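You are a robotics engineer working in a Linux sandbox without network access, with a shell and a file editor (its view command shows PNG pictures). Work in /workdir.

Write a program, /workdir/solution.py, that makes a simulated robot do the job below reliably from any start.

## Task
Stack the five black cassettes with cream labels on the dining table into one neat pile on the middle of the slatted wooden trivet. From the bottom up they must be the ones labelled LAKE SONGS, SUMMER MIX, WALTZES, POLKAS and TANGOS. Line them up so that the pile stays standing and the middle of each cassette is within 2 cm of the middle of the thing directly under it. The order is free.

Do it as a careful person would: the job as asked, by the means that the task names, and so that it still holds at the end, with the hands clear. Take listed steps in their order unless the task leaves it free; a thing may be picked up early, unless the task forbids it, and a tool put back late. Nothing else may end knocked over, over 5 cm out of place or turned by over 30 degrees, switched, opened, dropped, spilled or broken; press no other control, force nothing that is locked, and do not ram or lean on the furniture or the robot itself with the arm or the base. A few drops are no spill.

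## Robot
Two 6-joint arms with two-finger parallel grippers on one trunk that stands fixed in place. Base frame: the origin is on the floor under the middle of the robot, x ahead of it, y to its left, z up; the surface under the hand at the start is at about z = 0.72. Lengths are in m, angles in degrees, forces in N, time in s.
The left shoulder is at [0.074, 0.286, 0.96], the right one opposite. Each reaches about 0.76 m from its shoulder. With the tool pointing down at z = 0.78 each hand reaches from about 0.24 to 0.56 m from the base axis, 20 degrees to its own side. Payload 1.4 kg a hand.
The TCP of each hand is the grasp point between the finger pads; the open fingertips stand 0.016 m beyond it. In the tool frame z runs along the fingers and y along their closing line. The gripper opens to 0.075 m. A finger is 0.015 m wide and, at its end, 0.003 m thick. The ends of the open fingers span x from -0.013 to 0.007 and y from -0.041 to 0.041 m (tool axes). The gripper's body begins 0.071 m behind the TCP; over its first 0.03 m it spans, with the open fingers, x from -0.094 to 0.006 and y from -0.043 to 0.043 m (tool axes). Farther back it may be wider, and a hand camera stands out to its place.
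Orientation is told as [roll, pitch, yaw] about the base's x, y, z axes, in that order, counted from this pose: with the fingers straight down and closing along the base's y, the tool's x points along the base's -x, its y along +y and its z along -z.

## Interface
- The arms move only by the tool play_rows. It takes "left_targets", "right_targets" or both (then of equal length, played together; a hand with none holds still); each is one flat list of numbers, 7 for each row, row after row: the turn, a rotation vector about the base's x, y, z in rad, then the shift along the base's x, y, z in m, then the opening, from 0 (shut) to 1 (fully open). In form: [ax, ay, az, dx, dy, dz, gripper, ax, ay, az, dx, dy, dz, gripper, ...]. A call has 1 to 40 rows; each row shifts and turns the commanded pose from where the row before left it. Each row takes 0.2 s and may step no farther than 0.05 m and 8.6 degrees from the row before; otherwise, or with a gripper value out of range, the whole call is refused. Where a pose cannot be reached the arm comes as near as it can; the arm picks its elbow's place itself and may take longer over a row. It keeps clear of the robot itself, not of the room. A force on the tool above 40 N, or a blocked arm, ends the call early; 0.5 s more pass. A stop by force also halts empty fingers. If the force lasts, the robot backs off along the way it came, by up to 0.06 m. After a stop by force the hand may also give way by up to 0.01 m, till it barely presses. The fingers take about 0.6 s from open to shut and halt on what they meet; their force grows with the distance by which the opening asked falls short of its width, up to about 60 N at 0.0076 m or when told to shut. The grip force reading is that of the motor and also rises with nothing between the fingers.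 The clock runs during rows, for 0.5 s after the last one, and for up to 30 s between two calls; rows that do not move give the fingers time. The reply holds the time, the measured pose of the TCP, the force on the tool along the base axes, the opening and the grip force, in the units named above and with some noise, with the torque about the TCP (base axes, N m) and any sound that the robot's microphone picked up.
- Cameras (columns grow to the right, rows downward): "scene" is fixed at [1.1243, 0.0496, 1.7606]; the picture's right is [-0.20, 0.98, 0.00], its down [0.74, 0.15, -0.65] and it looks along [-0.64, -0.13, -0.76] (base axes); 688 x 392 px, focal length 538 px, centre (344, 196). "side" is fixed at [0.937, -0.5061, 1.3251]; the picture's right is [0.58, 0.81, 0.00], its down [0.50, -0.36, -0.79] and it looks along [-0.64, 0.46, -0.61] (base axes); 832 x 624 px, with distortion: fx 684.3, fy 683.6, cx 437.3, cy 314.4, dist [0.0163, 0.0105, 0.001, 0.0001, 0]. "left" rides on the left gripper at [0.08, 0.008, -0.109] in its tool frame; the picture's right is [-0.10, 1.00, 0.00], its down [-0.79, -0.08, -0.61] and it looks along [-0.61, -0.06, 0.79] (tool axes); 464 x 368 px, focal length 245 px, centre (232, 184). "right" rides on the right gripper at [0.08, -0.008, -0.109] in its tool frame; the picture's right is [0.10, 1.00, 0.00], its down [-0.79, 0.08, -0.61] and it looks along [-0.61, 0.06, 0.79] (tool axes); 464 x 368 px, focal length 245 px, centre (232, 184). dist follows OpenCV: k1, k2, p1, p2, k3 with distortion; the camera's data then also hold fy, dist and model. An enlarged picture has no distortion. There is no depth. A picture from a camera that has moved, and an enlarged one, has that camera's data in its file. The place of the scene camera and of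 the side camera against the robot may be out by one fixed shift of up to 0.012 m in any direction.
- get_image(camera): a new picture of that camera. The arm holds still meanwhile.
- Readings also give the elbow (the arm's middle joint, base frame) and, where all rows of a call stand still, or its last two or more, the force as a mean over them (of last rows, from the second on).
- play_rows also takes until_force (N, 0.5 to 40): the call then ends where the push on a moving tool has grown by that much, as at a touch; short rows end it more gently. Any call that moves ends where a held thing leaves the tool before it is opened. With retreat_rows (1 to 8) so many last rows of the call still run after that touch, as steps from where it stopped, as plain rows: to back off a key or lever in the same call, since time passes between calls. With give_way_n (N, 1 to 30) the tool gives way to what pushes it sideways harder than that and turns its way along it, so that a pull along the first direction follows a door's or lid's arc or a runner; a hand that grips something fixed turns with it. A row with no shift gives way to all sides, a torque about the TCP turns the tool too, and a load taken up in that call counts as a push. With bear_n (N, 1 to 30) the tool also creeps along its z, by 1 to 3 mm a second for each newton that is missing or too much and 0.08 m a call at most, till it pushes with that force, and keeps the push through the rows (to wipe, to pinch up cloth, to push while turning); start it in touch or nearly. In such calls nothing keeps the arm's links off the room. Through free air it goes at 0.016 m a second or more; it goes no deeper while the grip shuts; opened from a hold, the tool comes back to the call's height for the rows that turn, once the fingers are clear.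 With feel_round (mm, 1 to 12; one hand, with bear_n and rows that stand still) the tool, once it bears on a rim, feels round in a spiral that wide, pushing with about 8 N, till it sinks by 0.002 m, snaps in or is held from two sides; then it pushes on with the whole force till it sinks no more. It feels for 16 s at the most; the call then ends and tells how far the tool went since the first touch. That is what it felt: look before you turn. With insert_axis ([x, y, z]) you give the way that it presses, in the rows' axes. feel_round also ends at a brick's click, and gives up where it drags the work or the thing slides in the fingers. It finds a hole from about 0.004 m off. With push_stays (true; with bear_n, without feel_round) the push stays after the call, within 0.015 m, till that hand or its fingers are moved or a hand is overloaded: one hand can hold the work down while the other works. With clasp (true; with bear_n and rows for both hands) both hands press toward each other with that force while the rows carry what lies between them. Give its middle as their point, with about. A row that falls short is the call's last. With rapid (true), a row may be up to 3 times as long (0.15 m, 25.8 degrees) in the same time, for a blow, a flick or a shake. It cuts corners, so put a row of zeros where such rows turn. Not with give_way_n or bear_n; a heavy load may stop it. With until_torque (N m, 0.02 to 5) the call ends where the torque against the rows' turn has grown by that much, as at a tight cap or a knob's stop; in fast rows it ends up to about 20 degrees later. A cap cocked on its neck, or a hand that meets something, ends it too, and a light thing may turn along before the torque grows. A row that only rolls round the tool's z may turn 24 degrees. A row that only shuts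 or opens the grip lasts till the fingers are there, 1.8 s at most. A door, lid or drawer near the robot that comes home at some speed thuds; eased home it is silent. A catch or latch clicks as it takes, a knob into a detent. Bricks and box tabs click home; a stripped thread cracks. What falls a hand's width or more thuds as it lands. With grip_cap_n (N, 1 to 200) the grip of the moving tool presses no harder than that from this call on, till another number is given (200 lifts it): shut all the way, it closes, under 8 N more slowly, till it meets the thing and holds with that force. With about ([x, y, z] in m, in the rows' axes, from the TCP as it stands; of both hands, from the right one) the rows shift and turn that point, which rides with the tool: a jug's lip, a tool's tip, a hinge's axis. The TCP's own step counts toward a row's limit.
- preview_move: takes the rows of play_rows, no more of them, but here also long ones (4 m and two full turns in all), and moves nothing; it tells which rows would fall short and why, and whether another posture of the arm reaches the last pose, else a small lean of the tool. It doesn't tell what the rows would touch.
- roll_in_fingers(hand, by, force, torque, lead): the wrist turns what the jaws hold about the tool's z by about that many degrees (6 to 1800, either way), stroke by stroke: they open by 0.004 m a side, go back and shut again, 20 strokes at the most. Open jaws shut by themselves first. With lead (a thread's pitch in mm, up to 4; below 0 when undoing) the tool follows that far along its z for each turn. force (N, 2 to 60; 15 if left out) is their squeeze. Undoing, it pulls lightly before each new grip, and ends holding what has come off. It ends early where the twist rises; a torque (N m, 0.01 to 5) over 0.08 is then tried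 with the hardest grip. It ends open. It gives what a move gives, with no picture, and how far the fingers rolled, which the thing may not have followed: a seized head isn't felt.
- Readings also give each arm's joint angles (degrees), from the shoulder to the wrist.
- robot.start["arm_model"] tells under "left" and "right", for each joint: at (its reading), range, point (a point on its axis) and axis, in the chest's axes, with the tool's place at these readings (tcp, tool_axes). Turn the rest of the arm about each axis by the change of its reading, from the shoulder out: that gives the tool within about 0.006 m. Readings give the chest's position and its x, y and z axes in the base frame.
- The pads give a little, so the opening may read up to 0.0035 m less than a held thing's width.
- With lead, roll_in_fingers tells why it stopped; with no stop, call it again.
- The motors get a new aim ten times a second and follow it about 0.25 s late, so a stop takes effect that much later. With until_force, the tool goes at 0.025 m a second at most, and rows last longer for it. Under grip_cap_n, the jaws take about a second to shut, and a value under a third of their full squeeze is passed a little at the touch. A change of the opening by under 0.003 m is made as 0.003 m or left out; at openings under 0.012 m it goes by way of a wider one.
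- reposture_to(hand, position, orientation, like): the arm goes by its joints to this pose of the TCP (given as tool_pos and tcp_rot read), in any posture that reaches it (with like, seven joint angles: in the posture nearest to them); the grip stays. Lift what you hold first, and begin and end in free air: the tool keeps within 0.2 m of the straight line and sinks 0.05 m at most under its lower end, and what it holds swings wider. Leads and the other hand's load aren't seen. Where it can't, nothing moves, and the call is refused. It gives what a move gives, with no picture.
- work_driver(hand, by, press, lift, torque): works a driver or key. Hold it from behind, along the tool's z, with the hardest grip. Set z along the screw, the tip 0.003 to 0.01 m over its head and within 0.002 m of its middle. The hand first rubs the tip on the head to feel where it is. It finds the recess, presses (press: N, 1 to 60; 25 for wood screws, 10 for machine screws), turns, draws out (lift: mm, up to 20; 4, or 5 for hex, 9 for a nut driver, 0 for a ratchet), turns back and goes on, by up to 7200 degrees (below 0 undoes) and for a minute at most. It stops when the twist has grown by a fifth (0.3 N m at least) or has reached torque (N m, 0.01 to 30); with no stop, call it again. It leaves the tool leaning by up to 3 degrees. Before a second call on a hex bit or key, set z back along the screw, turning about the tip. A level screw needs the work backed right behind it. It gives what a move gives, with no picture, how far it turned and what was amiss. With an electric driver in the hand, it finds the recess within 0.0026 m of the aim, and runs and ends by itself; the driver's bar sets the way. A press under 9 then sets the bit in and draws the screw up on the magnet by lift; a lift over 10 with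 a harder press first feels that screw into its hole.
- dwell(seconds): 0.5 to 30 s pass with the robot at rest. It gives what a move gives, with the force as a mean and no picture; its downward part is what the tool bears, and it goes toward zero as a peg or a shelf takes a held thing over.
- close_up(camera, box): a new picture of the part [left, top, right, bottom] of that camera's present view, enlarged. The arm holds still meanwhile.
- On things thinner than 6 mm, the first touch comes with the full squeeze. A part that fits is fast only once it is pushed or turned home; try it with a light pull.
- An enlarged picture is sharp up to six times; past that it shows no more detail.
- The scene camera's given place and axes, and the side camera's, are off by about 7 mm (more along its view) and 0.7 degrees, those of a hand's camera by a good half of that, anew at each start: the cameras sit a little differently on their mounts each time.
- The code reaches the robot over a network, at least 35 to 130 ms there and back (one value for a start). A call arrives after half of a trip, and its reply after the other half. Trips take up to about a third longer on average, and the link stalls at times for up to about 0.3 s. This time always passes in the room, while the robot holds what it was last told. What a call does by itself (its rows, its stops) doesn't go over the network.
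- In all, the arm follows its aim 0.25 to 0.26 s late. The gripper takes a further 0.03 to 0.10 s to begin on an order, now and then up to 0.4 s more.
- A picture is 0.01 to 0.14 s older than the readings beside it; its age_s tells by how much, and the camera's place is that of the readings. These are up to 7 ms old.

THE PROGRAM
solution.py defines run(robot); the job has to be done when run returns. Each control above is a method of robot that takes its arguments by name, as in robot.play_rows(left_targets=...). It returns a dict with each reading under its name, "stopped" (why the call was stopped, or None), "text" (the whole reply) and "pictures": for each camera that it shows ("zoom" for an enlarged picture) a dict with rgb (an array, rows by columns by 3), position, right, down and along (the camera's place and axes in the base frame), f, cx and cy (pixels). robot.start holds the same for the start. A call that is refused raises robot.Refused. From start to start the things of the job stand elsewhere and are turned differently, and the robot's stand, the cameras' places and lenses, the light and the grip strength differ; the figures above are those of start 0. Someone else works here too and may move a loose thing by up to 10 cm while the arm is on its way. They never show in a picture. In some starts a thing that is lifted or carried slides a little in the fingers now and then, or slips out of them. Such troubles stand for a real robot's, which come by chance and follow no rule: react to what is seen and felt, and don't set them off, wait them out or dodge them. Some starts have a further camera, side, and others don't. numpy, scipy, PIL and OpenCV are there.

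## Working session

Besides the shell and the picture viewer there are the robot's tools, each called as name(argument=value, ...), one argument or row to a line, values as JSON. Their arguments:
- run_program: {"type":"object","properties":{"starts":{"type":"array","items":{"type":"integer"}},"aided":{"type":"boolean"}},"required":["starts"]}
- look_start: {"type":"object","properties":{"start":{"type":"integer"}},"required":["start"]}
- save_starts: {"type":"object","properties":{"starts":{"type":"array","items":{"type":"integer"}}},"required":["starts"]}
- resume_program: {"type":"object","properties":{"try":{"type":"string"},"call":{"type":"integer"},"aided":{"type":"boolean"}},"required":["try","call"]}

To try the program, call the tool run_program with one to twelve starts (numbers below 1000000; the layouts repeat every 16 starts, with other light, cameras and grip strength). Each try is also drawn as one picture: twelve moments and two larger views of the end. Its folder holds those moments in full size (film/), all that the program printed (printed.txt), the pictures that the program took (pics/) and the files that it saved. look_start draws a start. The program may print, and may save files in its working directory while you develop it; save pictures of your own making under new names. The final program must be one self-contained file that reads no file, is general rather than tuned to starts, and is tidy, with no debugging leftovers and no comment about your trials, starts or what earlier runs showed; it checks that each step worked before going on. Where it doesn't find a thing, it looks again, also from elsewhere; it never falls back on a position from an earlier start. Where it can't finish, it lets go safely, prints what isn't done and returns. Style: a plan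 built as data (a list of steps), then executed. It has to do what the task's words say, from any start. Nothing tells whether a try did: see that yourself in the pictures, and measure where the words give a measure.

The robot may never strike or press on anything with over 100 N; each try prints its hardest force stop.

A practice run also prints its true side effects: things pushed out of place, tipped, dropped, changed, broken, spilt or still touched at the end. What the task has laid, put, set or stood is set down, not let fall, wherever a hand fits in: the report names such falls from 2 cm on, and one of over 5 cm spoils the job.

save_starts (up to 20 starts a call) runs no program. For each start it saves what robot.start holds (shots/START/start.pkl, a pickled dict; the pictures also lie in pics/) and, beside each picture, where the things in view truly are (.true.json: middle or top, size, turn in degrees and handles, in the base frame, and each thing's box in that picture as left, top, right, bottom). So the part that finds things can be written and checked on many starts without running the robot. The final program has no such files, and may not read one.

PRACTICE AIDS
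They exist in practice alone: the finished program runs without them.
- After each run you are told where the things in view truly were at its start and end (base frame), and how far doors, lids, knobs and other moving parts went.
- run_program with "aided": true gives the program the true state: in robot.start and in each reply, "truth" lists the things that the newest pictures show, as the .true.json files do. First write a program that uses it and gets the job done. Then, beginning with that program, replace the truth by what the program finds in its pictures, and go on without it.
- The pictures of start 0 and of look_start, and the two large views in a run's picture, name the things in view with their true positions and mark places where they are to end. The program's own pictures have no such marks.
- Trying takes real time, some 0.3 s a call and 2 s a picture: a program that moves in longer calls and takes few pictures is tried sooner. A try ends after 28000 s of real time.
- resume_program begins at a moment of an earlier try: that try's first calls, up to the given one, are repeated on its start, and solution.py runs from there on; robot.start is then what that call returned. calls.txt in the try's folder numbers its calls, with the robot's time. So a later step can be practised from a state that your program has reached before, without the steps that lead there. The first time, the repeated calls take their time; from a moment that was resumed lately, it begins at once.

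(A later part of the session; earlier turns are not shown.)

```bash
cd /workdir; cat src/60_job.py src/90_dev.py
```

```text
# ----------------------------------------------------------------------------- the job

Step = namedtuple("Step", "action arguments", defaults=[()])
Load = namedtuple("Load", "arm title in_hand")
SIDES = {"left": 1, "right": -1}
PARK = (0.25, 0.45, 0.98)
LOOKOUTS = [(0.28, 0.32, 0.95), (0.30, 0.08, 0.95), (0.42, 0.25, 0.92)]
MOST_HANDLINGS = 40
MOST_SETBACKS = 25


def make_plan():
    """The whole job. A step that is done already does nothing; one may call for further steps."""
    return [Step("clear_hands"), Step("survey"),
            *[Step("calibrate", (side,)) for side in SIDES],
            *[Step("stack", (level,)) for level in range(len(ORDER))]]


def hand_down(arm, place):
    return shifted(np.multiply(place, (1, SIDES[arm.side], 1))) @ FINGERS_DOWN


class Job:
    """The steps of the plan."""

    def __init__(self, robot):
        self.robot = robot
        self.arms = {side: Arm(robot, side) for side in SIDES}
        self.cameras = [Camera(robot, name) for name in ("scene", "side")
                        if name in robot.start["pictures"]]
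        self.table = Table()
        self.planner = Planner(self.table, list(self.arms.values()))
        self.load = None
        self.seen = set()
        self.handlings = 0

    # Moving

    def travel(self, arm, target):
        """Go to the target, or over it if it lies low, passing just clear of all that is between."""
        body, carried = tool_body(arm.opening), None
        if self.load and self.load.arm is arm:
            body, carried = np.vstack([body, cassette_body(self.load.in_hand)]), self.load.title
        start = arm.pose()
        way = np.array([start, *line(start, target, 0.018 if carried else 0.026)])
        needs = self.table.headroom(way, body, carried)
        apart = np.abs(np.subtract.outer(*[np.arange(len(way))] * 2))
        lifts = (needs - 0.01 * np.maximum(apart - 1, 0)).max(1).clip(0)
        way = arm.within_reach(shifted(lifts[:, None] * Z) @ way)
        rise = [*line(start, way[0], 0.007), way[0]] if lifts[0] > 0.003 else []
        arm.follow(np.array([*rise, *way[1:]]))

    def park(self, arm):
        target = hand_down(arm, PARK)
        if arm.miss(target) > 0.04:
            self.travel(arm, target)
        if arm.opening < 1:
            arm.set_fingers(1)

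    def clear_hands(self):
        """Put down what is held, and take both hands out of the cameras' way."""
        if self.load and not self.load.arm.holds(CASSETTE[1]):
            self.load = None
        if self.load:
            arm, title, in_hand = self.load
            self.check_load()
            for spot in self.planner.free_spots(title, arm.pose() @ in_hand):
                if self.planner.place_costs(arm, spot, inverse(self.load.in_hand), title)[0] < 2:
                    self.put(spot)
                    break
            else:
                raise Setback(f"there is no place to put {title} aside")
        for arm in self.arms.values():
            self.park(arm)

    # Looking

    def watch(self, title, guess, span=0.015):
        """The best sighting of this cassette by a fixed camera, and that camera's place."""
        best, eye = None, None
        for camera in self.cameras:
            seen = camera.sight(guess, span, title)
            if merit(seen) > merit(best):
                best, eye = seen, place_of(camera.pose())
            if merit(best) > 1.85:
                break
        return best, eye

    def record(self, title, frame, eye):
        self.table.cassettes[title] = self.table.at_rest(frame, eye, title)
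        self.seen.add(title)

    def all_cameras(self):
        """The fixed cameras, and after them the hand cameras at one lookout after another."""
        yield from self.cameras
        for arm in self.arms.values():
            for place in LOOKOUTS:
                self.travel(arm, hand_down(arm, place))
                yield arm.camera
            self.park(arm)

    def survey(self):
        """Find the trivet and every cassette that isn't covered, and judge the pile."""
        table, self.seen = self.table, set()
        if not table.cassettes:
            for camera in self.cameras:
                table.cassettes = {**camera.align(table.cassettes), **table.cassettes}
            self.seen = set(table.cassettes)
        self.find_trivet()
        for title in reversed(ORDER):
            if title in table.cassettes and title not in self.seen and not self.covered(title):
                seen, eye = self.watch(title, table.cassettes[title])
                if merit(seen) > 1:
                    self.record(title, seen.pose, eye)
        if self.missing():
            self.find_missing()
        if table.outline is None:
            table.mark_outline()
        while table.stacked and not table.in_place(table.stacked - 1):
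            table.stacked -= 1
        if table.stacked < len(ORDER) and table.in_place(table.stacked):
            table.stacked += 1

    def covered(self, title):
        """Whether this cassette lies under one that has been seen, or deep in the pile."""
        if title in ORDER[:max(self.table.stacked - 1, 0)]:
            return True
        unseen = set(ORDER) - self.seen
        return title in self.table.cassettes and self.table.lying_on(self.table.cassettes[title], unseen)

    def missing(self):
        return [title for title in ORDER if title not in self.seen and not self.covered(title)]

    def find_missing(self):
        for camera in self.all_cameras():
            for title, frame in camera.scan().items():
                if title not in self.seen:
                    self.record(title, frame, place_of(camera.pose()))
            if not self.missing():
                break
        self.clear_hands()
        if self.missing():
            raise Setback(f"could not find {', '.join(self.missing())}")

    def find_trivet(self):
        table, found = self.table, None
        for camera in self.cameras if table.trivet is not None else ():
            found = camera.sight_trivet(table.trivet, known=True)
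            if found is not None:
                break
        else:
            for camera in self.all_cameras():
                found = camera.scan_for_trivet()
                if found is not None:
                    break
            self.clear_hands()
        if found is None:
            raise Setback("could not find the trivet")
        if table.stacked:
            found = lying(*place_of(found), yaw_of(table.trivet) + yaw_between(table.trivet, found))
            for title in ORDER[:table.stacked]:
                table.cassettes[title] = found @ inverse(table.trivet) @ table.cassettes[title]
        table.trivet = found

    def guide(self, arm, title, expected, span):
        """Where the hand camera finds a cassette; the arm learns from it if it hasn't been moved."""
        near = arm.camera.sight(expected, span, title)
        agreed = near and distance(near.pose, self.table.cassettes[title]) < 0.003
        if not agreed:
            far, eye = self.watch(title, self.table.cassettes[title])
            agreed = merit(far) > 1.7
            if agreed:
                before = self.table.cassettes[title]
                self.record(title, far.pose, eye)
                if not near and arm.evidence and distance(before, self.table.cassettes[title]) < 0.003:
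                    dev("   BLIND guide", title)  # DEV
                    return expected
        if not near:
            raise Setback(f"{title} is not where it was")
        in_hand = inverse(arm.pose()) @ near.pose
        dev("   guide", title, round(merit(near), 2), d6(expected, near.pose), bool(agreed))  # DEV
        if agreed:
            arm.learn(in_hand, self.table.cassettes[title])
        return arm.pose() @ in_hand

    def calibrate(self, side):
        """Find the fingertips in the hand camera, then look at a few cassettes from various angles."""
        arm = self.arms[side]
        if len(arm.evidence) > 1:
            return
        for place in [PARK] + LOOKOUTS:
            self.travel(arm, hand_down(arm, place))
            if arm.camera.find_fingers():
                break
        offsets = {title: (place_of(self.table.cassettes[title]) - arm.chain.foot)[:2] for title in self.seen}
        titles = sorted(offsets, key=lambda title: abs(norm(offsets[title]) - 0.45) - 0.3 * SIDES[side] * offsets[title][1])
        for title, (turn, lean) in zip(titles, ((0, 10), (-50 * SIDES[side], 20), (0, 35))):
            frame = self.table.cassettes[title]
            heading = np.arctan2(*offsets[title][::-1]) + turn * DEGREE
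            lookout = lying(*place_of(frame), heading) @ grip_pose(0, lean * DEGREE, 0.07, 0.09)
            self.travel(arm, lookout)
            self.guide(arm, title, frame, 0.06 if not arm.evidence else 0.03)
        self.park(arm)
        if not arm.evidence:
            raise Setback(f"the {side} arm could not be calibrated")

    def check_load(self):
        """Make sure that the cassette is still in the fingers, and see how it sits there."""
        arm, title, in_hand = self.load
        if not arm.holds(CASSETTE[1]):
            raise Setback(f"{title} has slipped out of the fingers")
        seen = arm.camera.sight(arm.pose() @ in_hand, 0.015, title)
        dev("   load", title, round(merit(seen), 2), seen and d6(in_hand, inverse(arm.pose()) @ seen.pose), seen and place_of(inverse(arm.pose()) @ seen.pose) * 1e3)  # DEV
        if seen:
            self.load = Load(arm, title, inverse(arm.pose()) @ seen.pose)
        return bool(seen)

    # Handling

    def stack(self, level):
        """The next steps toward having this level's cassette in its place."""
        table, planner, title = self.table, self.planner, ORDER[level]
        if table.stacked > level:
            dev("   placed", title, d6(table.under(level), table.cassettes[title]))  # DEV
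            return []
        if table.stacked < level:
            return [Step("stack", (level - 1,)), Step("stack", (level,))]
        self.handlings += 1
        frame, goal = table.cassettes[title], planner.pile_goal(level)
        obstacle = table.lying_on(frame, [title]) or table.lying_on(goal, ORDER[:level])
        steps = self.put_aside(obstacle) if obstacle else self.bring(title, goal)
        return steps + [Step("clear_hands"), Step("survey"), Step("stack", (level,))]

    def bring(self, title, goal):
        """The steps that take a cassette to the goal, or to where it is easier to take it there."""
        direct = self.planner.grasp(title, self.table.cassettes[title], goal)
        pull = self.planner.pull(title, goal) if not direct or direct.cost > 4 else None
        dev("   costs", title, direct and round(direct.cost, 2), pull and round(pull[0], 2), "heading", round(yaw_of(goal) / DEGREE), "inward", round(level_distance(goal, self.table.trivet), 4))  # DEV
        if direct and (not pull or direct.cost < pull[0] + 1):
            return [Step("take", (title, direct)), Step("put", (goal,))]
        if pull:
            return [Step("drag", (title, *pull[1:]))]
        return self.put_aside(title, goal)

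    def put_aside(self, title, goal=None):
        relay = self.planner.relay(title, goal)
        if relay:
            return [Step("take", (title, relay[1])), Step("put", (relay[2],))]
        pull = self.planner.pull(title)
        if pull and self.planner.grasp(title, self.table.cassettes[title]) is None:
            return [Step("drag", (title, *pull[1:]))]
        raise Setback(f"there is no way to move {title}")

    def approach(self, title, grasp):
        """Lower the fingers to their place at a cassette, looking at it on the way; gives its pose."""
        arm, grip, frame = grasp.arm, grasp.grip, self.table.cassettes[title]
        self.planner.failed.append((title, arm.side, frame @ grip))
        dev("   approach", title, arm.side, "lean %.0f" % (np.arccos(-grip[2, 2]) / DEGREE), place_of(grip) * 1e3)  # DEV
        if arm.opening != grasp.opening:
            arm.set_fingers(grasp.opening)
        behind = grip[:3, 0] * (1, 1, 0) / norm(grip[:2, 0])
        self.travel(arm, raised(frame @ shifted(max(0.07 - place_of(grip) @ behind, 0.02) * behind) @ grip, 0.07))
        frame = self.guide(arm, title, frame, 0.035)
        self.check_grasp(title, grasp, frame)
        self.travel(arm, raised(frame @ grip, 0.02))
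        arm.move(frame @ shifted(0.018 * Z) @ grip)
        frame = self.guide(arm, title, frame, 0.012)
        self.check_grasp(title, grasp, frame)
        if not (arm.settle(frame @ shifted(0.013 * Z) @ grip) and arm.settle(frame @ grip, 0.002)):
            raise Setback(f"the fingers did not get down beside {title}")
        dev("   down", d6(frame @ grip, arm.pose()))  # DEV
        return frame

    def check_grasp(self, title, grasp, frame):
        tool = frame @ grasp.grip
        room = self.table.room(raised(tool, 0.002), tool_body(grasp.opening), title)
        if grasp.arm.leeway(tool) < -3 * DEGREE or room < 0:
            raise Setback(f"{title} needs another grip")

    def take(self, title, grasp):
        arm = grasp.arm
        frame = self.approach(title, grasp)
        arm.set_fingers(0)
        if not arm.holds(CASSETTE[1]):
            arm.set_fingers(1)
            raise Setback(f"the fingers did not close on {title}")
        self.planner.failed.pop()
        self.load = Load(arm, title, inverse(arm.pose()) @ frame)
        arm.move(raised(arm.pose(), 0.015))
        self.check_load()

    def tool_over(self, goal):
        """The tool's pose that lays the held cassette on the goal."""
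        arm, title, in_hand = self.load
        way_round = self.planner.place_costs(arm, goal, inverse(in_hand), title)[1]
        tool = goal @ turned(Z, np.pi * way_round) @ inverse(in_hand)
        tool = max([tool, goal @ turned(Z, np.pi * (1 - way_round)) @ inverse(in_hand)],
                   key=lambda option: min(arm.leeway(option), 0))
        if arm.leeway(tool) < -4 * DEGREE:
            raise Setback(f"{title} sits so in the fingers that its place is out of reach")
        return tool

    def put(self, goal):
        """Carry the held cassette to the goal, feel it down and let go."""
        arm, title, _ = self.load
        self.travel(arm, self.tool_over(goal))
        if self.check_load():
            seen, _ = self.watch(title, arm.pose() @ self.load.in_hand)
            dev("   held seen", round(merit(seen), 2), seen and d6(arm.pose() @ self.load.in_hand, seen.pose))  # DEV
            if merit(seen) > 1.7:
                arm.learn(self.load.in_hand, seen.pose)
        target = self.tool_over(goal)
        arm.move(raised(target, 0.012))
        arm.settle(raised(target, 0.006))
        for depth in np.arange(0, 0.015, 0.002):
            arm.move(raised(target, -depth), 0.004)
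            if arm.pose()[2, 3] > target[2, 3] - depth + 0.0025:
                break
        else:
            raise Setback(f"{title} met nothing where it was to lie")
        dev("   touch", depth, d6(target, arm.pose()))  # DEV
        arm.relax()
        self.table.cassettes[title] = arm.pose() @ self.load.in_hand
        self.load = None
        arm.set_fingers(1)

    def drag(self, title, grasp, stroke):
        """Draw a cassette along the table with the fingertips behind its edge."""
        arm = grasp.arm
        self.approach(title, grasp)
        self.planner.failed.pop()
        direction = stroke / norm(stroke)
        arm.move(shifted(stroke + HOOK_GAP * direction) @ arm.pose(), 0.006)
        self.table.cassettes[title] = shifted(stroke) @ self.table.cassettes[title]
        arm.move(shifted(-0.008 * direction) @ arm.pose())


def run(robot):
    robot = Spy(robot)  # DEV
    job = Job(robot)
    plan, setbacks = deque(make_plan()), 0
    while plan and setbacks < MOST_SETBACKS and job.handlings < MOST_HANDLINGS:
        step = plan.popleft()
        try:
            plan.extendleft(reversed(getattr(job, step.action)(*step.arguments) or []))
        except (Setback, robot.Refused) as setback:
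            print(f"{step.action}: {setback}")
            dev("SETBACK", step.action, setback)  # DEV
            plan, setbacks = deque(make_plan()), setbacks + 1
    if plan:
        print("Not stacked:", ", ".join(ORDER[job.table.stacked:]))
    else:
        print("All five cassettes are stacked.")


np.set_printoptions(suppress=True, linewidth=200, precision=1)  # DEV
def d6(a, b):  # DEV
    d = difference(a, b); return f"{d[3:] * 1e3}mm {d[:3] / DEGREE}deg"  # DEV
class Spy:  # DEV
    calls, force = 0, 0  # DEV
    def __init__(self, robot): self.robot = robot  # DEV
    def __getattr__(self, name):  # DEV
        thing = getattr(self.robot, name)  # DEV
        if name in ("start", "Refused"): return thing  # DEV
        def call(**k):  # DEV
            Spy.calls += 1; r = thing(**k)  # DEV
            f = max(norm(r.get(s + "_ft_force", 0)) for s in SIDES)  # DEV
            if f > 14: dev("   FORCE", round(f, 1))  # DEV
            if r.get("stopped"): dev("   STOPPED", r["stopped"], [l for l in r["text"].splitlines() if not l.startswith(("left_", "right_", "chest"))])  # DEV
            return r  # DEV
        return call  # DEV
def dev(*a):  # DEV
    print(Spy.calls, *a, file=open("dev.txt", "a"))  # DEV
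```

```bash
cd /workdir; cat src/30_vision.py
```

```text
# ------------------------------------------------------------------------------ vision

def blurred(image, sigma):
    return cv2.GaussianBlur(image, (0, 0), sigma)


def detail(image, sigma):
    return image - blurred(image, sigma)


def picture_pose(picture):
    axes = np.column_stack([picture["right"], picture["down"], picture["along"]])
    return pose(Rotation.from_matrix(axes).as_rotvec(), picture["position"])


class View:
    """A picture and the pose of its camera."""

    def __init__(self, picture, camera_pose):
        self.pose = camera_pose
        self.rgb = np.asarray(picture["rgb"], np.float32)
        self.grey = blurred(self.rgb[..., 1:].mean(2), 0.7)
        self.size = np.array(self.grey.shape[::-1])
        self.focal = picture["f"]
        self.centre = np.array([picture["cx"], picture["cy"]]) - 0.5

    def project(self, frame, points):
        seen = apply(inverse(self.pose) @ frame, points)
        return self.centre + self.focal * seen[..., :2] / np.maximum(seen[..., 2:], 1e-3)

    def flatten(self, image, frame, half, step):
        """The image as it lies on the frame's plane, 2 * half + 1 cells wide and high."""
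        lens = np.array([[self.focal, 0, self.centre[0]], [0, self.focal, self.centre[1]], Z])
        cells = np.array([[step, 0, -half[0] * step], [0, step, -half[1] * step], Z])
        warp = lens @ (inverse(self.pose) @ frame)[:3, [0, 1, 3]] @ cells
        return cv2.warpPerspective(image, warp, tuple(int(2 * n + 1) for n in half),
                                   flags=cv2.INTER_LINEAR | cv2.WARP_INVERSE_MAP,
                                   borderMode=cv2.BORDER_REPLICATE)


class Pattern:
    """The light and dark parts of a flat face, to be sought in pictures."""

    def __init__(self, shade, half, step, wooden=False):
        self.step, self.wooden = step, wooden
        self.half = np.round(np.array(half) / step).astype(int)
        fine = grid(*[np.arange(-3 * n - 1, 3 * n + 2) * step / 3 for n in self.half])
        image = cv2.resize(shade(fine).astype(np.float32), tuple(2 * self.half + 1),
                           interpolation=cv2.INTER_AREA)
        image = detail(blurred(image, 0.9), 0.006 / step)
        self.image = (image - image.mean()) / (image.std() * image.size)

    def search(self, view, frames, span, count=1):
        """Matches (score, pose) within span of each frame and in its plane, the best first."""
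        source, grain = view.grey, 4
        if self.wooden:
            source, grain = np.log(blurred(view.rgb[..., 0], 0.7) + 20), 0.03
        reach, (across, along) = int(span / self.step), self.half
        matches = []
        for frame in frames:
            flat = view.flatten(source, frame, self.half + reach, self.step)
            flat = detail(flat, 0.006 / self.step)
            energy = cv2.boxFilter(flat * flat, -1, self.image.shape[::-1])
            scores = cv2.matchTemplate(flat, self.image, cv2.TM_CCORR)
            scores /= np.sqrt(energy[along:-along, across:-across] + grain ** 2)
            for _ in range(count):
                _, score, _, cell = cv2.minMaxLoc(scores)
                shift = np.append(np.array(cell) - reach, 0) * self.step
                matches.append((score, frame @ shifted(shift)))
                cv2.circle(scores, cell, int(0.04 / self.step), -1, -1)
        return sorted(matches, key=lambda match: -match[0])


def label_shade(points):
    x, y = np.abs(points[..., 0]), points[..., 1]
    label = (x < LABEL_HALF[0]) & (np.abs(y - LABEL_Y) < LABEL_HALF[1])
    beyond = np.stack([x, np.abs(y - WINDOW_Y)], -1) - WINDOW_HALF + WINDOW_ROUND
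    window = norm(np.maximum(beyond, 0), axis=-1) < WINDOW_ROUND
    return label & ~window | (np.hypot(x - HUB_X, y - WINDOW_Y) < HUB_RADIUS)


def trivet_shade(points):
    x, y = np.abs(points[..., 0]), np.abs(points[..., 1])
    gap = np.abs((x + SLAT_PITCH / 2) % SLAT_PITCH - SLAT_PITCH / 2) < SLAT_GAP / 2
    inside = (x < TRIVET[0] / 2 - 0.004) & (y < TRIVET[1] / 2)
    return ~(gap & inside & (np.abs(y - ROD_Y) > ROD_WIDTH / 2))


def label_outline():
    """Points on the label's edges, and at each the direction from light to dark."""
    points, normals = [], []
    for half, y, corner, sign in ((LABEL_HALF, LABEL_Y, 0.003, 1),
                                  (WINDOW_HALF, WINDOW_Y, WINDOW_ROUND, -1)):
        for (out, along), (depth, length) in (((X, Y), half), ((Y, X), half[::-1])):
            spots = np.linspace(corner - length, length - corner, int(length / 0.001))
            for side, spot in itertools.product((-1, 1), spots):
                points.append(y * Y + side * depth * out + spot * along)
                normals.append(side * sign * out)
    for side, angle in itertools.product((-1, 1), np.arange(16) * np.pi / 8):
        normals.append(np.cos(angle) * X + np.sin(angle) * Y)
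        points.append(side * HUB_X * X + WINDOW_Y * Y + HUB_RADIUS * normals[-1])
    return np.array(points), np.array(normals)


LABEL_COARSE = Pattern(label_shade, (0.048, 0.030), 0.002)
LABEL_FINE = Pattern(label_shade, (0.049, 0.030), 0.001)
TRIVET_COARSE = Pattern(trivet_shade, (0.100, 0.076), 0.002, wooden=True)
TRIVET_FINE = Pattern(trivet_shade, (0.105, 0.080), 0.001, wooden=True)
LABEL_OUTLINE = label_outline()
TITLES = {title: blurred(np.float32([[cell == "." for cell in row] for row in art.split()]), 0.7)
          for title, art in LETTERING.items()}


def seek_edges(view, image, frame, outline, reach):
    """The steepest fall of brightness within reach pixels of each point of the outline."""
    points, normals = outline
    pixels = view.project(frame, points)
    along = view.project(frame, points + 1e-4 * np.cross(Z, normals)) - pixels
    across = along[:, ::-1] * (1, -1) / (norm(along, axis=1, keepdims=True) + 1e-12)
    outward = view.project(frame, points + 1e-4 * normals) - pixels
    across *= np.sign((outward * across).sum(1, keepdims=True))
    steps = np.arange(-reach - 1.5, reach + 1.6, 0.5)
    spots = np.float32(pixels[:, None] + steps[:, None] * across[:, None])
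    profile = cv2.remap(image, spots, None, cv2.INTER_LINEAR, borderMode=cv2.BORDER_REPLICATE)
    fall, steps = profile[:, :-4] - profile[:, 4:], steps[2:-2]
    best = 1 + np.argmax((fall * (1 - 0.4 * (steps / reach) ** 2))[:, 1:-1], axis=1)
    before, peak, after = (fall[np.arange(len(best)), best + k] for k in (-1, 0, 1))
    fraction = (before - after) / 2 / np.minimum(before - 2 * peak + after, -1e-6)
    offsets = steps[best] + 0.5 * np.clip(fraction, -1, 1)
    inside = ((pixels > 2) & (pixels < view.size - 3)).all(1)
    clear = inside & (peak > max(6, 0.3 * np.percentile(peak, 80)))
    return pixels + offsets[:, None] * across, across, clear


def fit_outline(view, image, outline, guess, doubt):
    """Fit an outline's pose to the image; also gives the share of its edges that were found."""
    points, frame, glow = outline[0], guess, 0.0
    prior = np.append(np.repeat(doubt, 3) ** -2.0, 4)
    millimetre = 0.001 * view.focal / distance(view.pose, guess)
    for reach in np.maximum(1.5, millimetre * np.array([3, 2, 1.2, 0])):
        edges, across, clear = seek_edges(view, image, frame, outline, reach)
        for attempt in range(3):
            local = inverse(view.pose) @ frame
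            seen = apply(local, points)
            error = ((edges - view.project(frame, points)) * across).sum(1) - glow
            slope = np.column_stack([across, -(across * seen[:, :2]).sum(1) / seen[:, 2]])
            slope = slope * view.focal / seen[:, 2:] @ local[:3, :3]
            slopes = np.column_stack([np.cross(points, slope), slope, np.ones(len(slope))])
            tolerance = max(0.4, reach / 3 / (attempt + 1))
            weight = 10 * clear / (1 + (error / tolerance) ** 2) ** 2
            back = np.append(difference(np.eye(4), inverse(frame) @ guess), -glow)
            change = np.linalg.solve(slopes.T @ (slopes * weight[:, None]) + np.diag(prior),
                                     slopes.T @ (weight * error) + prior * back)
            frame, glow = frame @ pose(change[:3], change[3:6]), glow + change[6]
    return frame, np.mean(clear & (np.abs(error) < 1))


def read_title(view, frame):
    """The title on the label with this pose, or None where it can't be told."""
    strip = view.flatten(view.rgb.min(2), frame @ shifted(TITLE_Y * Y), (123, 26), 0.001 / 3)
    strip = blurred(strip[::-1], 2.0)
    scores = {title: max(cv2.matchTemplate(strip[row::3, column::3], art, cv2.TM_CCOEFF_NORMED).max()
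                         for row in range(3) for column in range(3))
              for title, art in TITLES.items()}
    best, second = sorted(scores, key=scores.get, reverse=True)[:2]
    return best if scores[best] > max(0.55, scores[second] + 0.1) else None


Sighting = namedtuple("Sighting", "pose title share")


def merit(sighting):
    return sighting.share + bool(sighting.title) if sighting else 0


def find_label(view, guess, span, title=None):
    """The label within span of the guess, unless it bears another title than the given one."""
    frames = [guess @ pose(yaw * DEGREE * Z, rise * Z)
              for yaw in (0, -6, 6) for rise in (0, -0.3 * span, 0.3 * span)]
    starts = [frame for _, frame in LABEL_FINE.search(view, frames, span, count=2)[:5]]
    best = None
    for start in starts + [guess]:
        frame, share = fit_outline(view, view.grey, LABEL_OUTLINE, start, (0.3, 0.05))
        if share < 0.5:
            continue
        read = read_title(view, frame)
        if read is None and LABEL_FINE.search(view, [frame], 0)[0][0] < 0.55:
            continue
        if title in (read, None) or read is None:
            best = max(best, Sighting(frame, read, share), key=merit)
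        if merit(best) > 1.85:
            break
    return best


def match_silhouette(mask, corners, half=30, reach=40):
    """Where in the mask the first of these corners lies, going by the shape around it."""
    near = np.round(corners[0]).astype(int)
    shape = np.zeros((2 * half + 1, 2 * half + 1), np.uint8)
    cv2.fillPoly(shape, [np.int32(16 * (corners - near + half))], 255, cv2.LINE_AA, shift=4)
    patch = cv2.getRectSubPix(mask, (2 * (half + reach) + 1,) * 2, near.astype(float))
    misfit = cv2.matchTemplate(patch, blurred(np.float32(shape / 255), 1), cv2.TM_SQDIFF)
    return corners[0] + cv2.minMaxLoc(misfit)[2] - reach


def distinct(matches, least, count):
    """The poses of the best matches that lie well apart."""
    kept = []
    for score, frame in matches:
        if score > least and all(distance(frame, other) > 0.04 for other in kept):
            kept.append(frame)
    return kept[:count]


def laid_flat(frame, eye, height):
    """The level pose at this height that lies on the same line of sight."""
    ray = place_of(frame) - eye
    return lying(*(eye + ray * (height - eye[2]) / ray[2]), yaw_of(frame))


class Camera:
    """One of the robot's cameras, with a correction of its given pose."""

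    def __init__(self, robot, name):
        self.robot, self.name = robot, name
        picture = robot.start["pictures"][name]
        self.first = View(picture, picture_pose(picture))
        self.correction = np.eye(4)

    def pose(self):
        return self.correction @ self.first.pose

    def look(self):
        return View(self.robot.get_image(camera=self.name)["pictures"][self.name], self.pose())

    def zoom(self, frame, half):
        """An enlarged view of the box with these half sizes, or None if it is out of sight."""
        corners = np.array(list(itertools.product((-1, 1), repeat=3))) * half
        pixels = self.first.project(self.first.pose @ inverse(self.pose()) @ frame, corners)
        size = self.first.size
        low, high = np.clip([pixels.min(0), pixels.max(0)], 0, size)
        if (high - low).min() < 8:
            return None
        extent = size * max(((high - low) / size).max(), 1 / 6)
        corner = np.clip((low + high - extent) / 2, 0, size - extent)
        box = np.clip([corner, corner + extent], 0, size).round(1).ravel().tolist()
        return View(self.robot.close_up(camera=self.name, box=box)["pictures"]["zoom"], self.pose())

    def sight(self, guess, span, title=None):
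        """Take a close look at the cassette that is expected at this pose."""
        view = self.zoom(guess, CASSETTE / 2 + span * np.array([1, 1, 0.3]))
        return view and find_label(view, guess, span, title)

    def scan(self):
        """All the cassettes that lie flat in this camera's sight, by their titles."""
        frames = [lying(*WORK_MIDDLE, TABLE_Z + CASSETTE[2], yaw * DEGREE) for yaw in range(0, 360, 10)]
        matches = LABEL_COARSE.search(self.look(), frames, WORK_SPAN, count=5)
        sightings = [self.sight(guess, 0.02) for guess in distinct(matches, 0.35, 8)]
        return {seen.title: seen.pose for seen in sorted(sightings, key=merit) if merit(seen) > 1}

    def sight_trivet(self, guess, known=False):
        """The trivet's pose near the guess; a known pose stands unless another is clearly better."""
        view = self.zoom(guess, TRIVET / 2 + (0.04, 0.04, 0))
        if view is None:
            return None
        slats = guess @ shifted(-SLAT_DEPTH * Z)
        score, found = TRIVET_FINE.search(view, slats @ turned(Z, np.arange(-4, 5) * DEGREE), 0.03)[0]
        dev("   trivet", self.name, round(score, 2), round(TRIVET_FINE.search(view, [slats], 0.003)[0][0], 2), round(distance(slats, found), 4))  # DEV
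        if known and TRIVET_FINE.search(view, [slats], 0.003)[0][0] > max(0.3, score - 0.05):
            return guess
        return found @ shifted(SLAT_DEPTH * Z) if score > 0.45 else None

    def scan_for_trivet(self):
        frames = [lying(*WORK_MIDDLE, TABLE_Z + TRIVET[2], yaw * DEGREE) for yaw in range(0, 180, 3)]
        for guess in distinct(TRIVET_COARSE.search(self.look(), frames, WORK_SPAN), 0.25, 3):
            found = self.sight_trivet(guess)
            if found is not None:
                return found
        return None

    def align(self, known):
        """Level the camera on the cassettes it sees and match it to those already known."""
        sightings, eye = self.scan(), place_of(self.first.pose)
        doubt = np.repeat([0.5 * DEGREE, 0.002], 3)

        def correction(scaled):
            return shifted(eye) @ pose(DEGREE * scaled[:3], 0.015 * scaled[3:]) @ shifted(-eye)

        def errors(scaled):
            terms, fix = [scaled], correction(scaled)
            for title, seen in sightings.items():
                flat = laid_flat(fix @ seen, eye + 0.015 * scaled[3:], TABLE_Z + CASSETTE[2])
                terms.append(difference(fix @ seen, flat) / doubt)
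                if title in known:
                    terms.append(2 * difference(flat, known[title]) / doubt)
            return np.concatenate(terms)

        self.correction = correction(least_squares(errors, np.zeros(6), loss="soft_l1", f_scale=2).x)
        return {title: laid_flat(self.correction @ seen, place_of(self.pose()), TABLE_Z + CASSETTE[2])
                for title, seen in sightings.items()}
```

```bash
cd /workdir; ls runs; cat solution.py | tail -70; cat dev.py; cat runs/010_start4/dev.txt | head -120
```

```text
002_start0
003_start0
004_start17
004_start18
004_start19
004_start20
004_start21
004_start22
004_start23
004_start24
005_start16
005_start25
005_start26
005_start27
005_start28
005_start29
005_start30
005_start31
006_start0
007_start0
007_start18
008_start0
008_start18
008_start5
009_start0
010_start1
010_start12
010_start13
010_start15
010_start4
010_start7
011_start15
011_start4
import sys;sys.path.insert(0,'/workdir')
from dev import *
def run(robot):
    a=Arm(robot,'left');log=[]
    cs=[t for t in robot.start['truth'] if t['name']=='cassette']
    a.move(shifted([.25,.45,.98])@FINGERS_DOWN,.026);a.camera.find_fingers()
    for i,seq in((0,[(-90,20,p) for p in(0,10,20,10,0,-5,0,5)]+[(-90,45,p) for p in(0,10,0)]+[(0,l,0) for l in(10,30,45)]+[(-45,30,0)]),(2,[(-90,20,p) for p in(0,-15,0,15)]+[(-40,l,0) for l in(-10,0,10,30,45,0)]+[(40,20,0),(-110,40,0)])):
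        W=tpose(cs[i])
        for hd,lean,pitch in seq:
            T=shifted(place_of(W))@turned(Y,-pitch*DEGREE)@grip_pose(hd*DEGREE,lean*DEGREE,.07,.10)
            T=a.within_reach(T[None])[0]
            try:a.follow(a.within_reach(line(a.pose(),T,.025)))
            except Setback as e:print(e)
            s=a.camera.sight(W,.07)
            log.append(dict(tag=(i,hd,lean,pitch),q=a.joints,read=a.read_pose,aim=a.aim,ih=s and inverse(a.pose())@s.pose,W=W,raw=a.reply['left_joint angles'],text=a.reply['text'][-200:]))
    pickle.dump((log,a.chain),open('log.pkl','wb'))
import sys;sys.path.insert(0,'/workdir')
from prog import *
import pickle
np.set_printoptions(suppress=True,linewidth=200,precision=1)
def grip(end,lean,off,h=.0015):
    return turned(Z,end)@shifted([-off,0,h-CASSETTE[2]])@turned(Y,-lean*DEGREE)@FINGERS_DOWN@shifted([-.006,0,-.0165])
def up(T,h): return shifted(h*Z)@T
def d6(a,b):
    d=difference(a,b);return f"{d[3:]*1e3}mm {d[:3]/DEGREE}deg"
def tpose(t): return lying(*t['centre'][:2],t['centre'][2]+.0055,t['yaw']*DEGREE)
def st(a,tag,target=None):
    r=a.reply;s=a.side
    print(tag,'lag',(a.chain.joints(a.aim)-a.joints)/DEGREE,'F',r[s+'_ft_force'],'w',a.width,r[s+'_grip_force'],'' if target is None else 'miss '+d6(a.pose(),target))
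import json,glob
from PIL import Image
def loadpic(run,n):
    f=glob.glob(f'/workdir/runs/{run}/pics/{n:03d}_*.png')[0];j=json.load(open(f[:-4]+'.json'));j['rgb']=np.array(Image.open(f).convert('RGB'));return j
21    trivet scene 0.77 0.77 0.0036
26    fingers left [-5.2 -3.4  2.6] 0.33
29    guide LAKE SONGS 2.0 [-33.3   7.   -9.6]mm [ 0.9  6.  -3.7]deg True
32    guide WALTZES 2.0 [-8.8  2.9 -1. ]mm [ 0.1  0.8 -0.3]deg True
34    guide POLKAS 2.0 [-0.  -2.2  1.6]mm [-0.6 -0.  -0.1]deg True
40    fingers right [2.  0.9 2.7] -0.04
44    guide TANGOS 2.0 [-34.6  16.9   1.5]mm [-0.5 -4.3  1.3]deg True
47    guide SUMMER MIX 2.0 [-2.1 -3.7 -0.6]mm [-0.4 -0.5 -0.4]deg True
50    guide POLKAS 2.0 [ 8.4 -0.1  4. ]mm [ 0.  -0.3 -0.4]deg True
51    costs LAKE SONGS None None heading 25 inward 0.0
51    approach LAKE SONGS left lean 12 [1.6 0.  7.7]
54    guide LAKE SONGS 2.0 [-21.5  -2.1 -14.3]mm [-0.2  4.2 -0.2]deg True
54 SETBACK take LAKE SONGS needs another grip
56    trivet scene 0.77 0.77 0.0
62    costs LAKE SONGS 5.36 5.01 heading -20 inward 0.008
62    approach LAKE SONGS left lean 48 [-43.5   0.    5.4]
66    guide LAKE SONGS 2.0 [ -5.7 -11.   -8.6]mm [-1.3  5.2 -0.6]deg True
66 SETBACK take LAKE SONGS needs another grip
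68    trivet scene 0.77 0.77 0.0
74    costs LAKE SONGS 7.54 4.85 heading -20 inward 0.004
74    approach LAKE SONGS left lean 12 [-64.6   0.    8.7]
78    guide LAKE SONGS 0.75 [19.9 -3.1 16.4]mm [-1.1 -0.2 -0.2]deg True
83    guide LAKE SONGS 0.59 [1.7 2.1 0.1]mm [ 0.2 -0.7  0. ]deg True
88 SETBACK drag the fingers did not get down beside LAKE SONGS
91    trivet scene 0.77 0.77 0.0
97    costs LAKE SONGS None None heading 25 inward 0.0
97    approach LAKE SONGS left lean 24 [-1.9  0.   7.7]
101    guide LAKE SONGS 2.0 [-1.6  0.9 -5.5]mm [-0.3  1.  -0. ]deg True
106    guide LAKE SONGS 1.94 [11.8  1.2  6.3]mm [ 0.  -1.7 -0.1]deg False
111 SETBACK take the fingers did not get down beside LAKE SONGS
113    trivet scene 0.77 0.77 0.0
119    costs LAKE SONGS None None heading 25 inward 0.0
119    approach LAKE SONGS left lean 12 [-22.4   0.    7.7]
123    guide LAKE SONGS 2.0 [10.7  3.6  7.3]mm [-0.2 -0.9 -0.1]deg True
128    guide LAKE SONGS 2.0 [ 1.4 -0.7 -0.9]mm [-0.  -0.   0.1]deg False
133 SETBACK take the fingers did not get down beside LAKE SONGS
135    trivet scene 0.77 0.77 0.0
141    costs LAKE SONGS None None heading 25 inward 0.0
141    approach LAKE SONGS left lean 4 [-3.9  0.   7.5]
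144    guide LAKE SONGS 2.0 [-31.5   5.3 -20.6]mm [ 0.4  5.6 -0.2]deg True
144 SETBACK take LAKE SONGS needs another grip
146    trivet scene 0.77 0.77 0.0
152    costs LAKE SONGS None 5.25 heading -15 inward 0.004
152    approach LAKE SONGS left lean 28 [ 0.  41.9  8.5]
156    guide LAKE SONGS 2.0 [ 1.8 -3.5  1.9]mm [ 0.6 -0.5  0. ]deg True
161    guide LAKE SONGS 2.0 [4.1 0.9 3.9]mm [0.1 0.1 0.3]deg False
166 SETBACK drag the fingers did not get down beside LAKE SONGS
169    trivet scene 0.77 0.77 0.0
175    costs LAKE SONGS 9.38 5.64 heading -20 inward 0.008
175    approach LAKE SONGS left lean 28 [ 0.  41.9  8.5]
178    guide LAKE SONGS 2.0 [-0.   0.3  0.1]mm [ 0.3 -0.3 -0. ]deg True
183    guide LAKE SONGS 2.0 [2.9 0.9 4. ]mm [ 0.  -0.1  0.2]deg False
188 SETBACK drag the fingers did not get down beside LAKE SONGS
191    trivet scene 0.77 0.77 0.0
197    costs LAKE SONGS 8.18 5.54 heading -20 inward 0.008
197    approach LAKE SONGS left lean 28 [ 0.  41.9  8.5]
200    guide LAKE SONGS 2.0 [-0.2  0.8  0. ]mm [ 0.3 -0.3  0.1]deg True
205    guide LAKE SONGS 2.0 [3.2 1.4 3.7]mm [ 0.  -0.   0.2]deg False
210 SETBACK drag the fingers did not get down beside LAKE SONGS
213    trivet scene 0.77 0.77 0.0
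219    costs LAKE SONGS 7.27 5.34 heading -20 inward 0.008
219    approach LAKE SONGS left lean 28 [ 0.  41.9  8.5]
222    guide LAKE SONGS 2.0 [0.1 0.5 0. ]mm [ 0.2 -0.3  0. ]deg True
227    guide LAKE SONGS 2.0 [2.6 1.3 3.5]mm [0.1 0.1 0.3]deg False
232 SETBACK drag the fingers did not get down beside LAKE SONGS
235    trivet scene 0.77 0.77 0.0
241    costs LAKE SONGS 6.87 5.26 heading -20 inward 0.008
241    approach LAKE SONGS left lean 28 [ 0.  41.9  8.5]
244    guide LAKE SONGS 2.0 [-0.1  0.5 -0. ]mm [ 0.2 -0.2  0.1]deg True
249    guide LAKE SONGS 2.0 [2.8 1.4 3.4]mm [0.  0.  0.1]deg False
254 SETBACK drag the fingers did not get down beside LAKE SONGS
257    trivet scene 0.77 0.77 0.0
263    costs LAKE SONGS 4.8 5.25 heading -20 inward 0.008
263    approach LAKE SONGS left lean 48 [-43.5   0.    5.4]
267    guide LAKE SONGS 2.0 [4.9 1.9 3.9]mm [-0.  -0.7  0.1]deg True
270    guide LAKE SONGS 1.99 [ 0.5 -0.3 -0.6]mm [-0.1 -0.2 -0. ]deg True
275 SETBACK take the fingers did not get down beside LAKE SONGS
277    trivet scene 0.77 0.77 0.0
283    costs LAKE SONGS None None heading 25 inward 0.0
283    approach LAKE SONGS left lean 12 [1.6 0.  7.7]
285    guide LAKE SONGS 2.0 [0.4 0.9 1.6]mm [ 0.  -0.2 -0.1]deg True
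290    guide LAKE SONGS 2.0 [ 2.1  0.4 -0.1]mm [-0.1 -0.2 -0. ]deg False
295 SETBACK take the fingers did not get down beside LAKE SONGS
297    trivet scene 0.77 0.77 0.0
303    costs LAKE SONGS None None heading 25 inward 0.0
303    approach LAKE SONGS left lean 24 [-1.9  0.   7.7]
305    guide LAKE SONGS 2.0 [1.2 1.6 0.6]mm [-0.  -0.3 -0.1]deg True
308    guide LAKE SONGS 2.0 [0.5 0.2 0.2]mm [-0.1 -0.2  0.1]deg True
313 SETBACK take the fingers did not get down beside LAKE SONGS
315    trivet scene 0.77 0.77 0.0
321    costs LAKE SONGS None None heading 25 inward 0.0
321    approach LAKE SONGS left lean 12 [-22.4   0.    7.7]
323    guide LAKE SONGS 2.0 [1.  0.8 0.8]mm [ 0.2 -0.3 -0.1]deg True
326    guide LAKE SONGS 2.0 [ 0.6 -0.1  0.2]mm [-0.1  0.   0. ]deg True
331 SETBACK take the fingers did not get down beside LAKE SONGS
333    trivet scene 0.77 0.77 0.0
339    costs LAKE SONGS None None heading 25 inward 0.0
339    approach LAKE SONGS left lean 0 [-5.   0.   7.8]
342    guide LAKE SONGS 2.0 [4.2 0.1 1.8]mm [-0.3 -0.2 -0.1]deg True
345    guide LAKE SONGS 2.0 [-1.5  2.  -1.1]mm [ 0.1 -0.1  0.2]deg True
350 SETBACK take the fingers did not get down beside LAKE SONGS
352    trivet scene 0.77 0.77 0.0
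358    costs LAKE SONGS None None heading 25 inward 0.0
358    approach LAKE SONGS left lean 24 [-25.9   0.    7.7]
360    guide LAKE SONGS 2.0 [1.1 0.9 0.6]mm [-0.  -0.2 -0.1]deg True
363    guide LAKE SONGS 2.0 [ 0.3  0.1 -0.2]mm [-0.1 -0.1  0.1]deg True
368 SETBACK take the fingers did not get down beside LAKE SONGS
370    trivet scene 0.77 0.77 0.0
376    costs LAKE SONGS None None heading 25 inward 0.0
376    approach LAKE SONGS left lean 36 [-5.4  0.   6.9]
378    guide LAKE SONGS 2.0 [0.2 1.4 0.4]mm [-0.  -0.1  0.1]deg True
381    guide LAKE SONGS 2.0 [ 0.5 -0.5 -0. ]mm [-0.  -0.1  0. ]deg True
386 SETBACK take the fingers did not get down beside LAKE SONGS
388    trivet scene 0.77 0.77 0.0
394    costs LAKE SONGS None None heading 25 inward 0.0
394    approach LAKE SONGS left lean 0 [-7.   0.   7.8]
396    guide LAKE SONGS 2.0 [1.9 1.8 1. ]mm [ 0.2 -0.2  0. ]deg True
401    guide LAKE SONGS 2.0 [ 2.4 -2.1  0.1]mm [-0.   0.1 -0.1]deg False
406 SETBACK take the fingers did not get down beside LAKE SONGS
408    trivet scene 0.77 0.77 0.0
```

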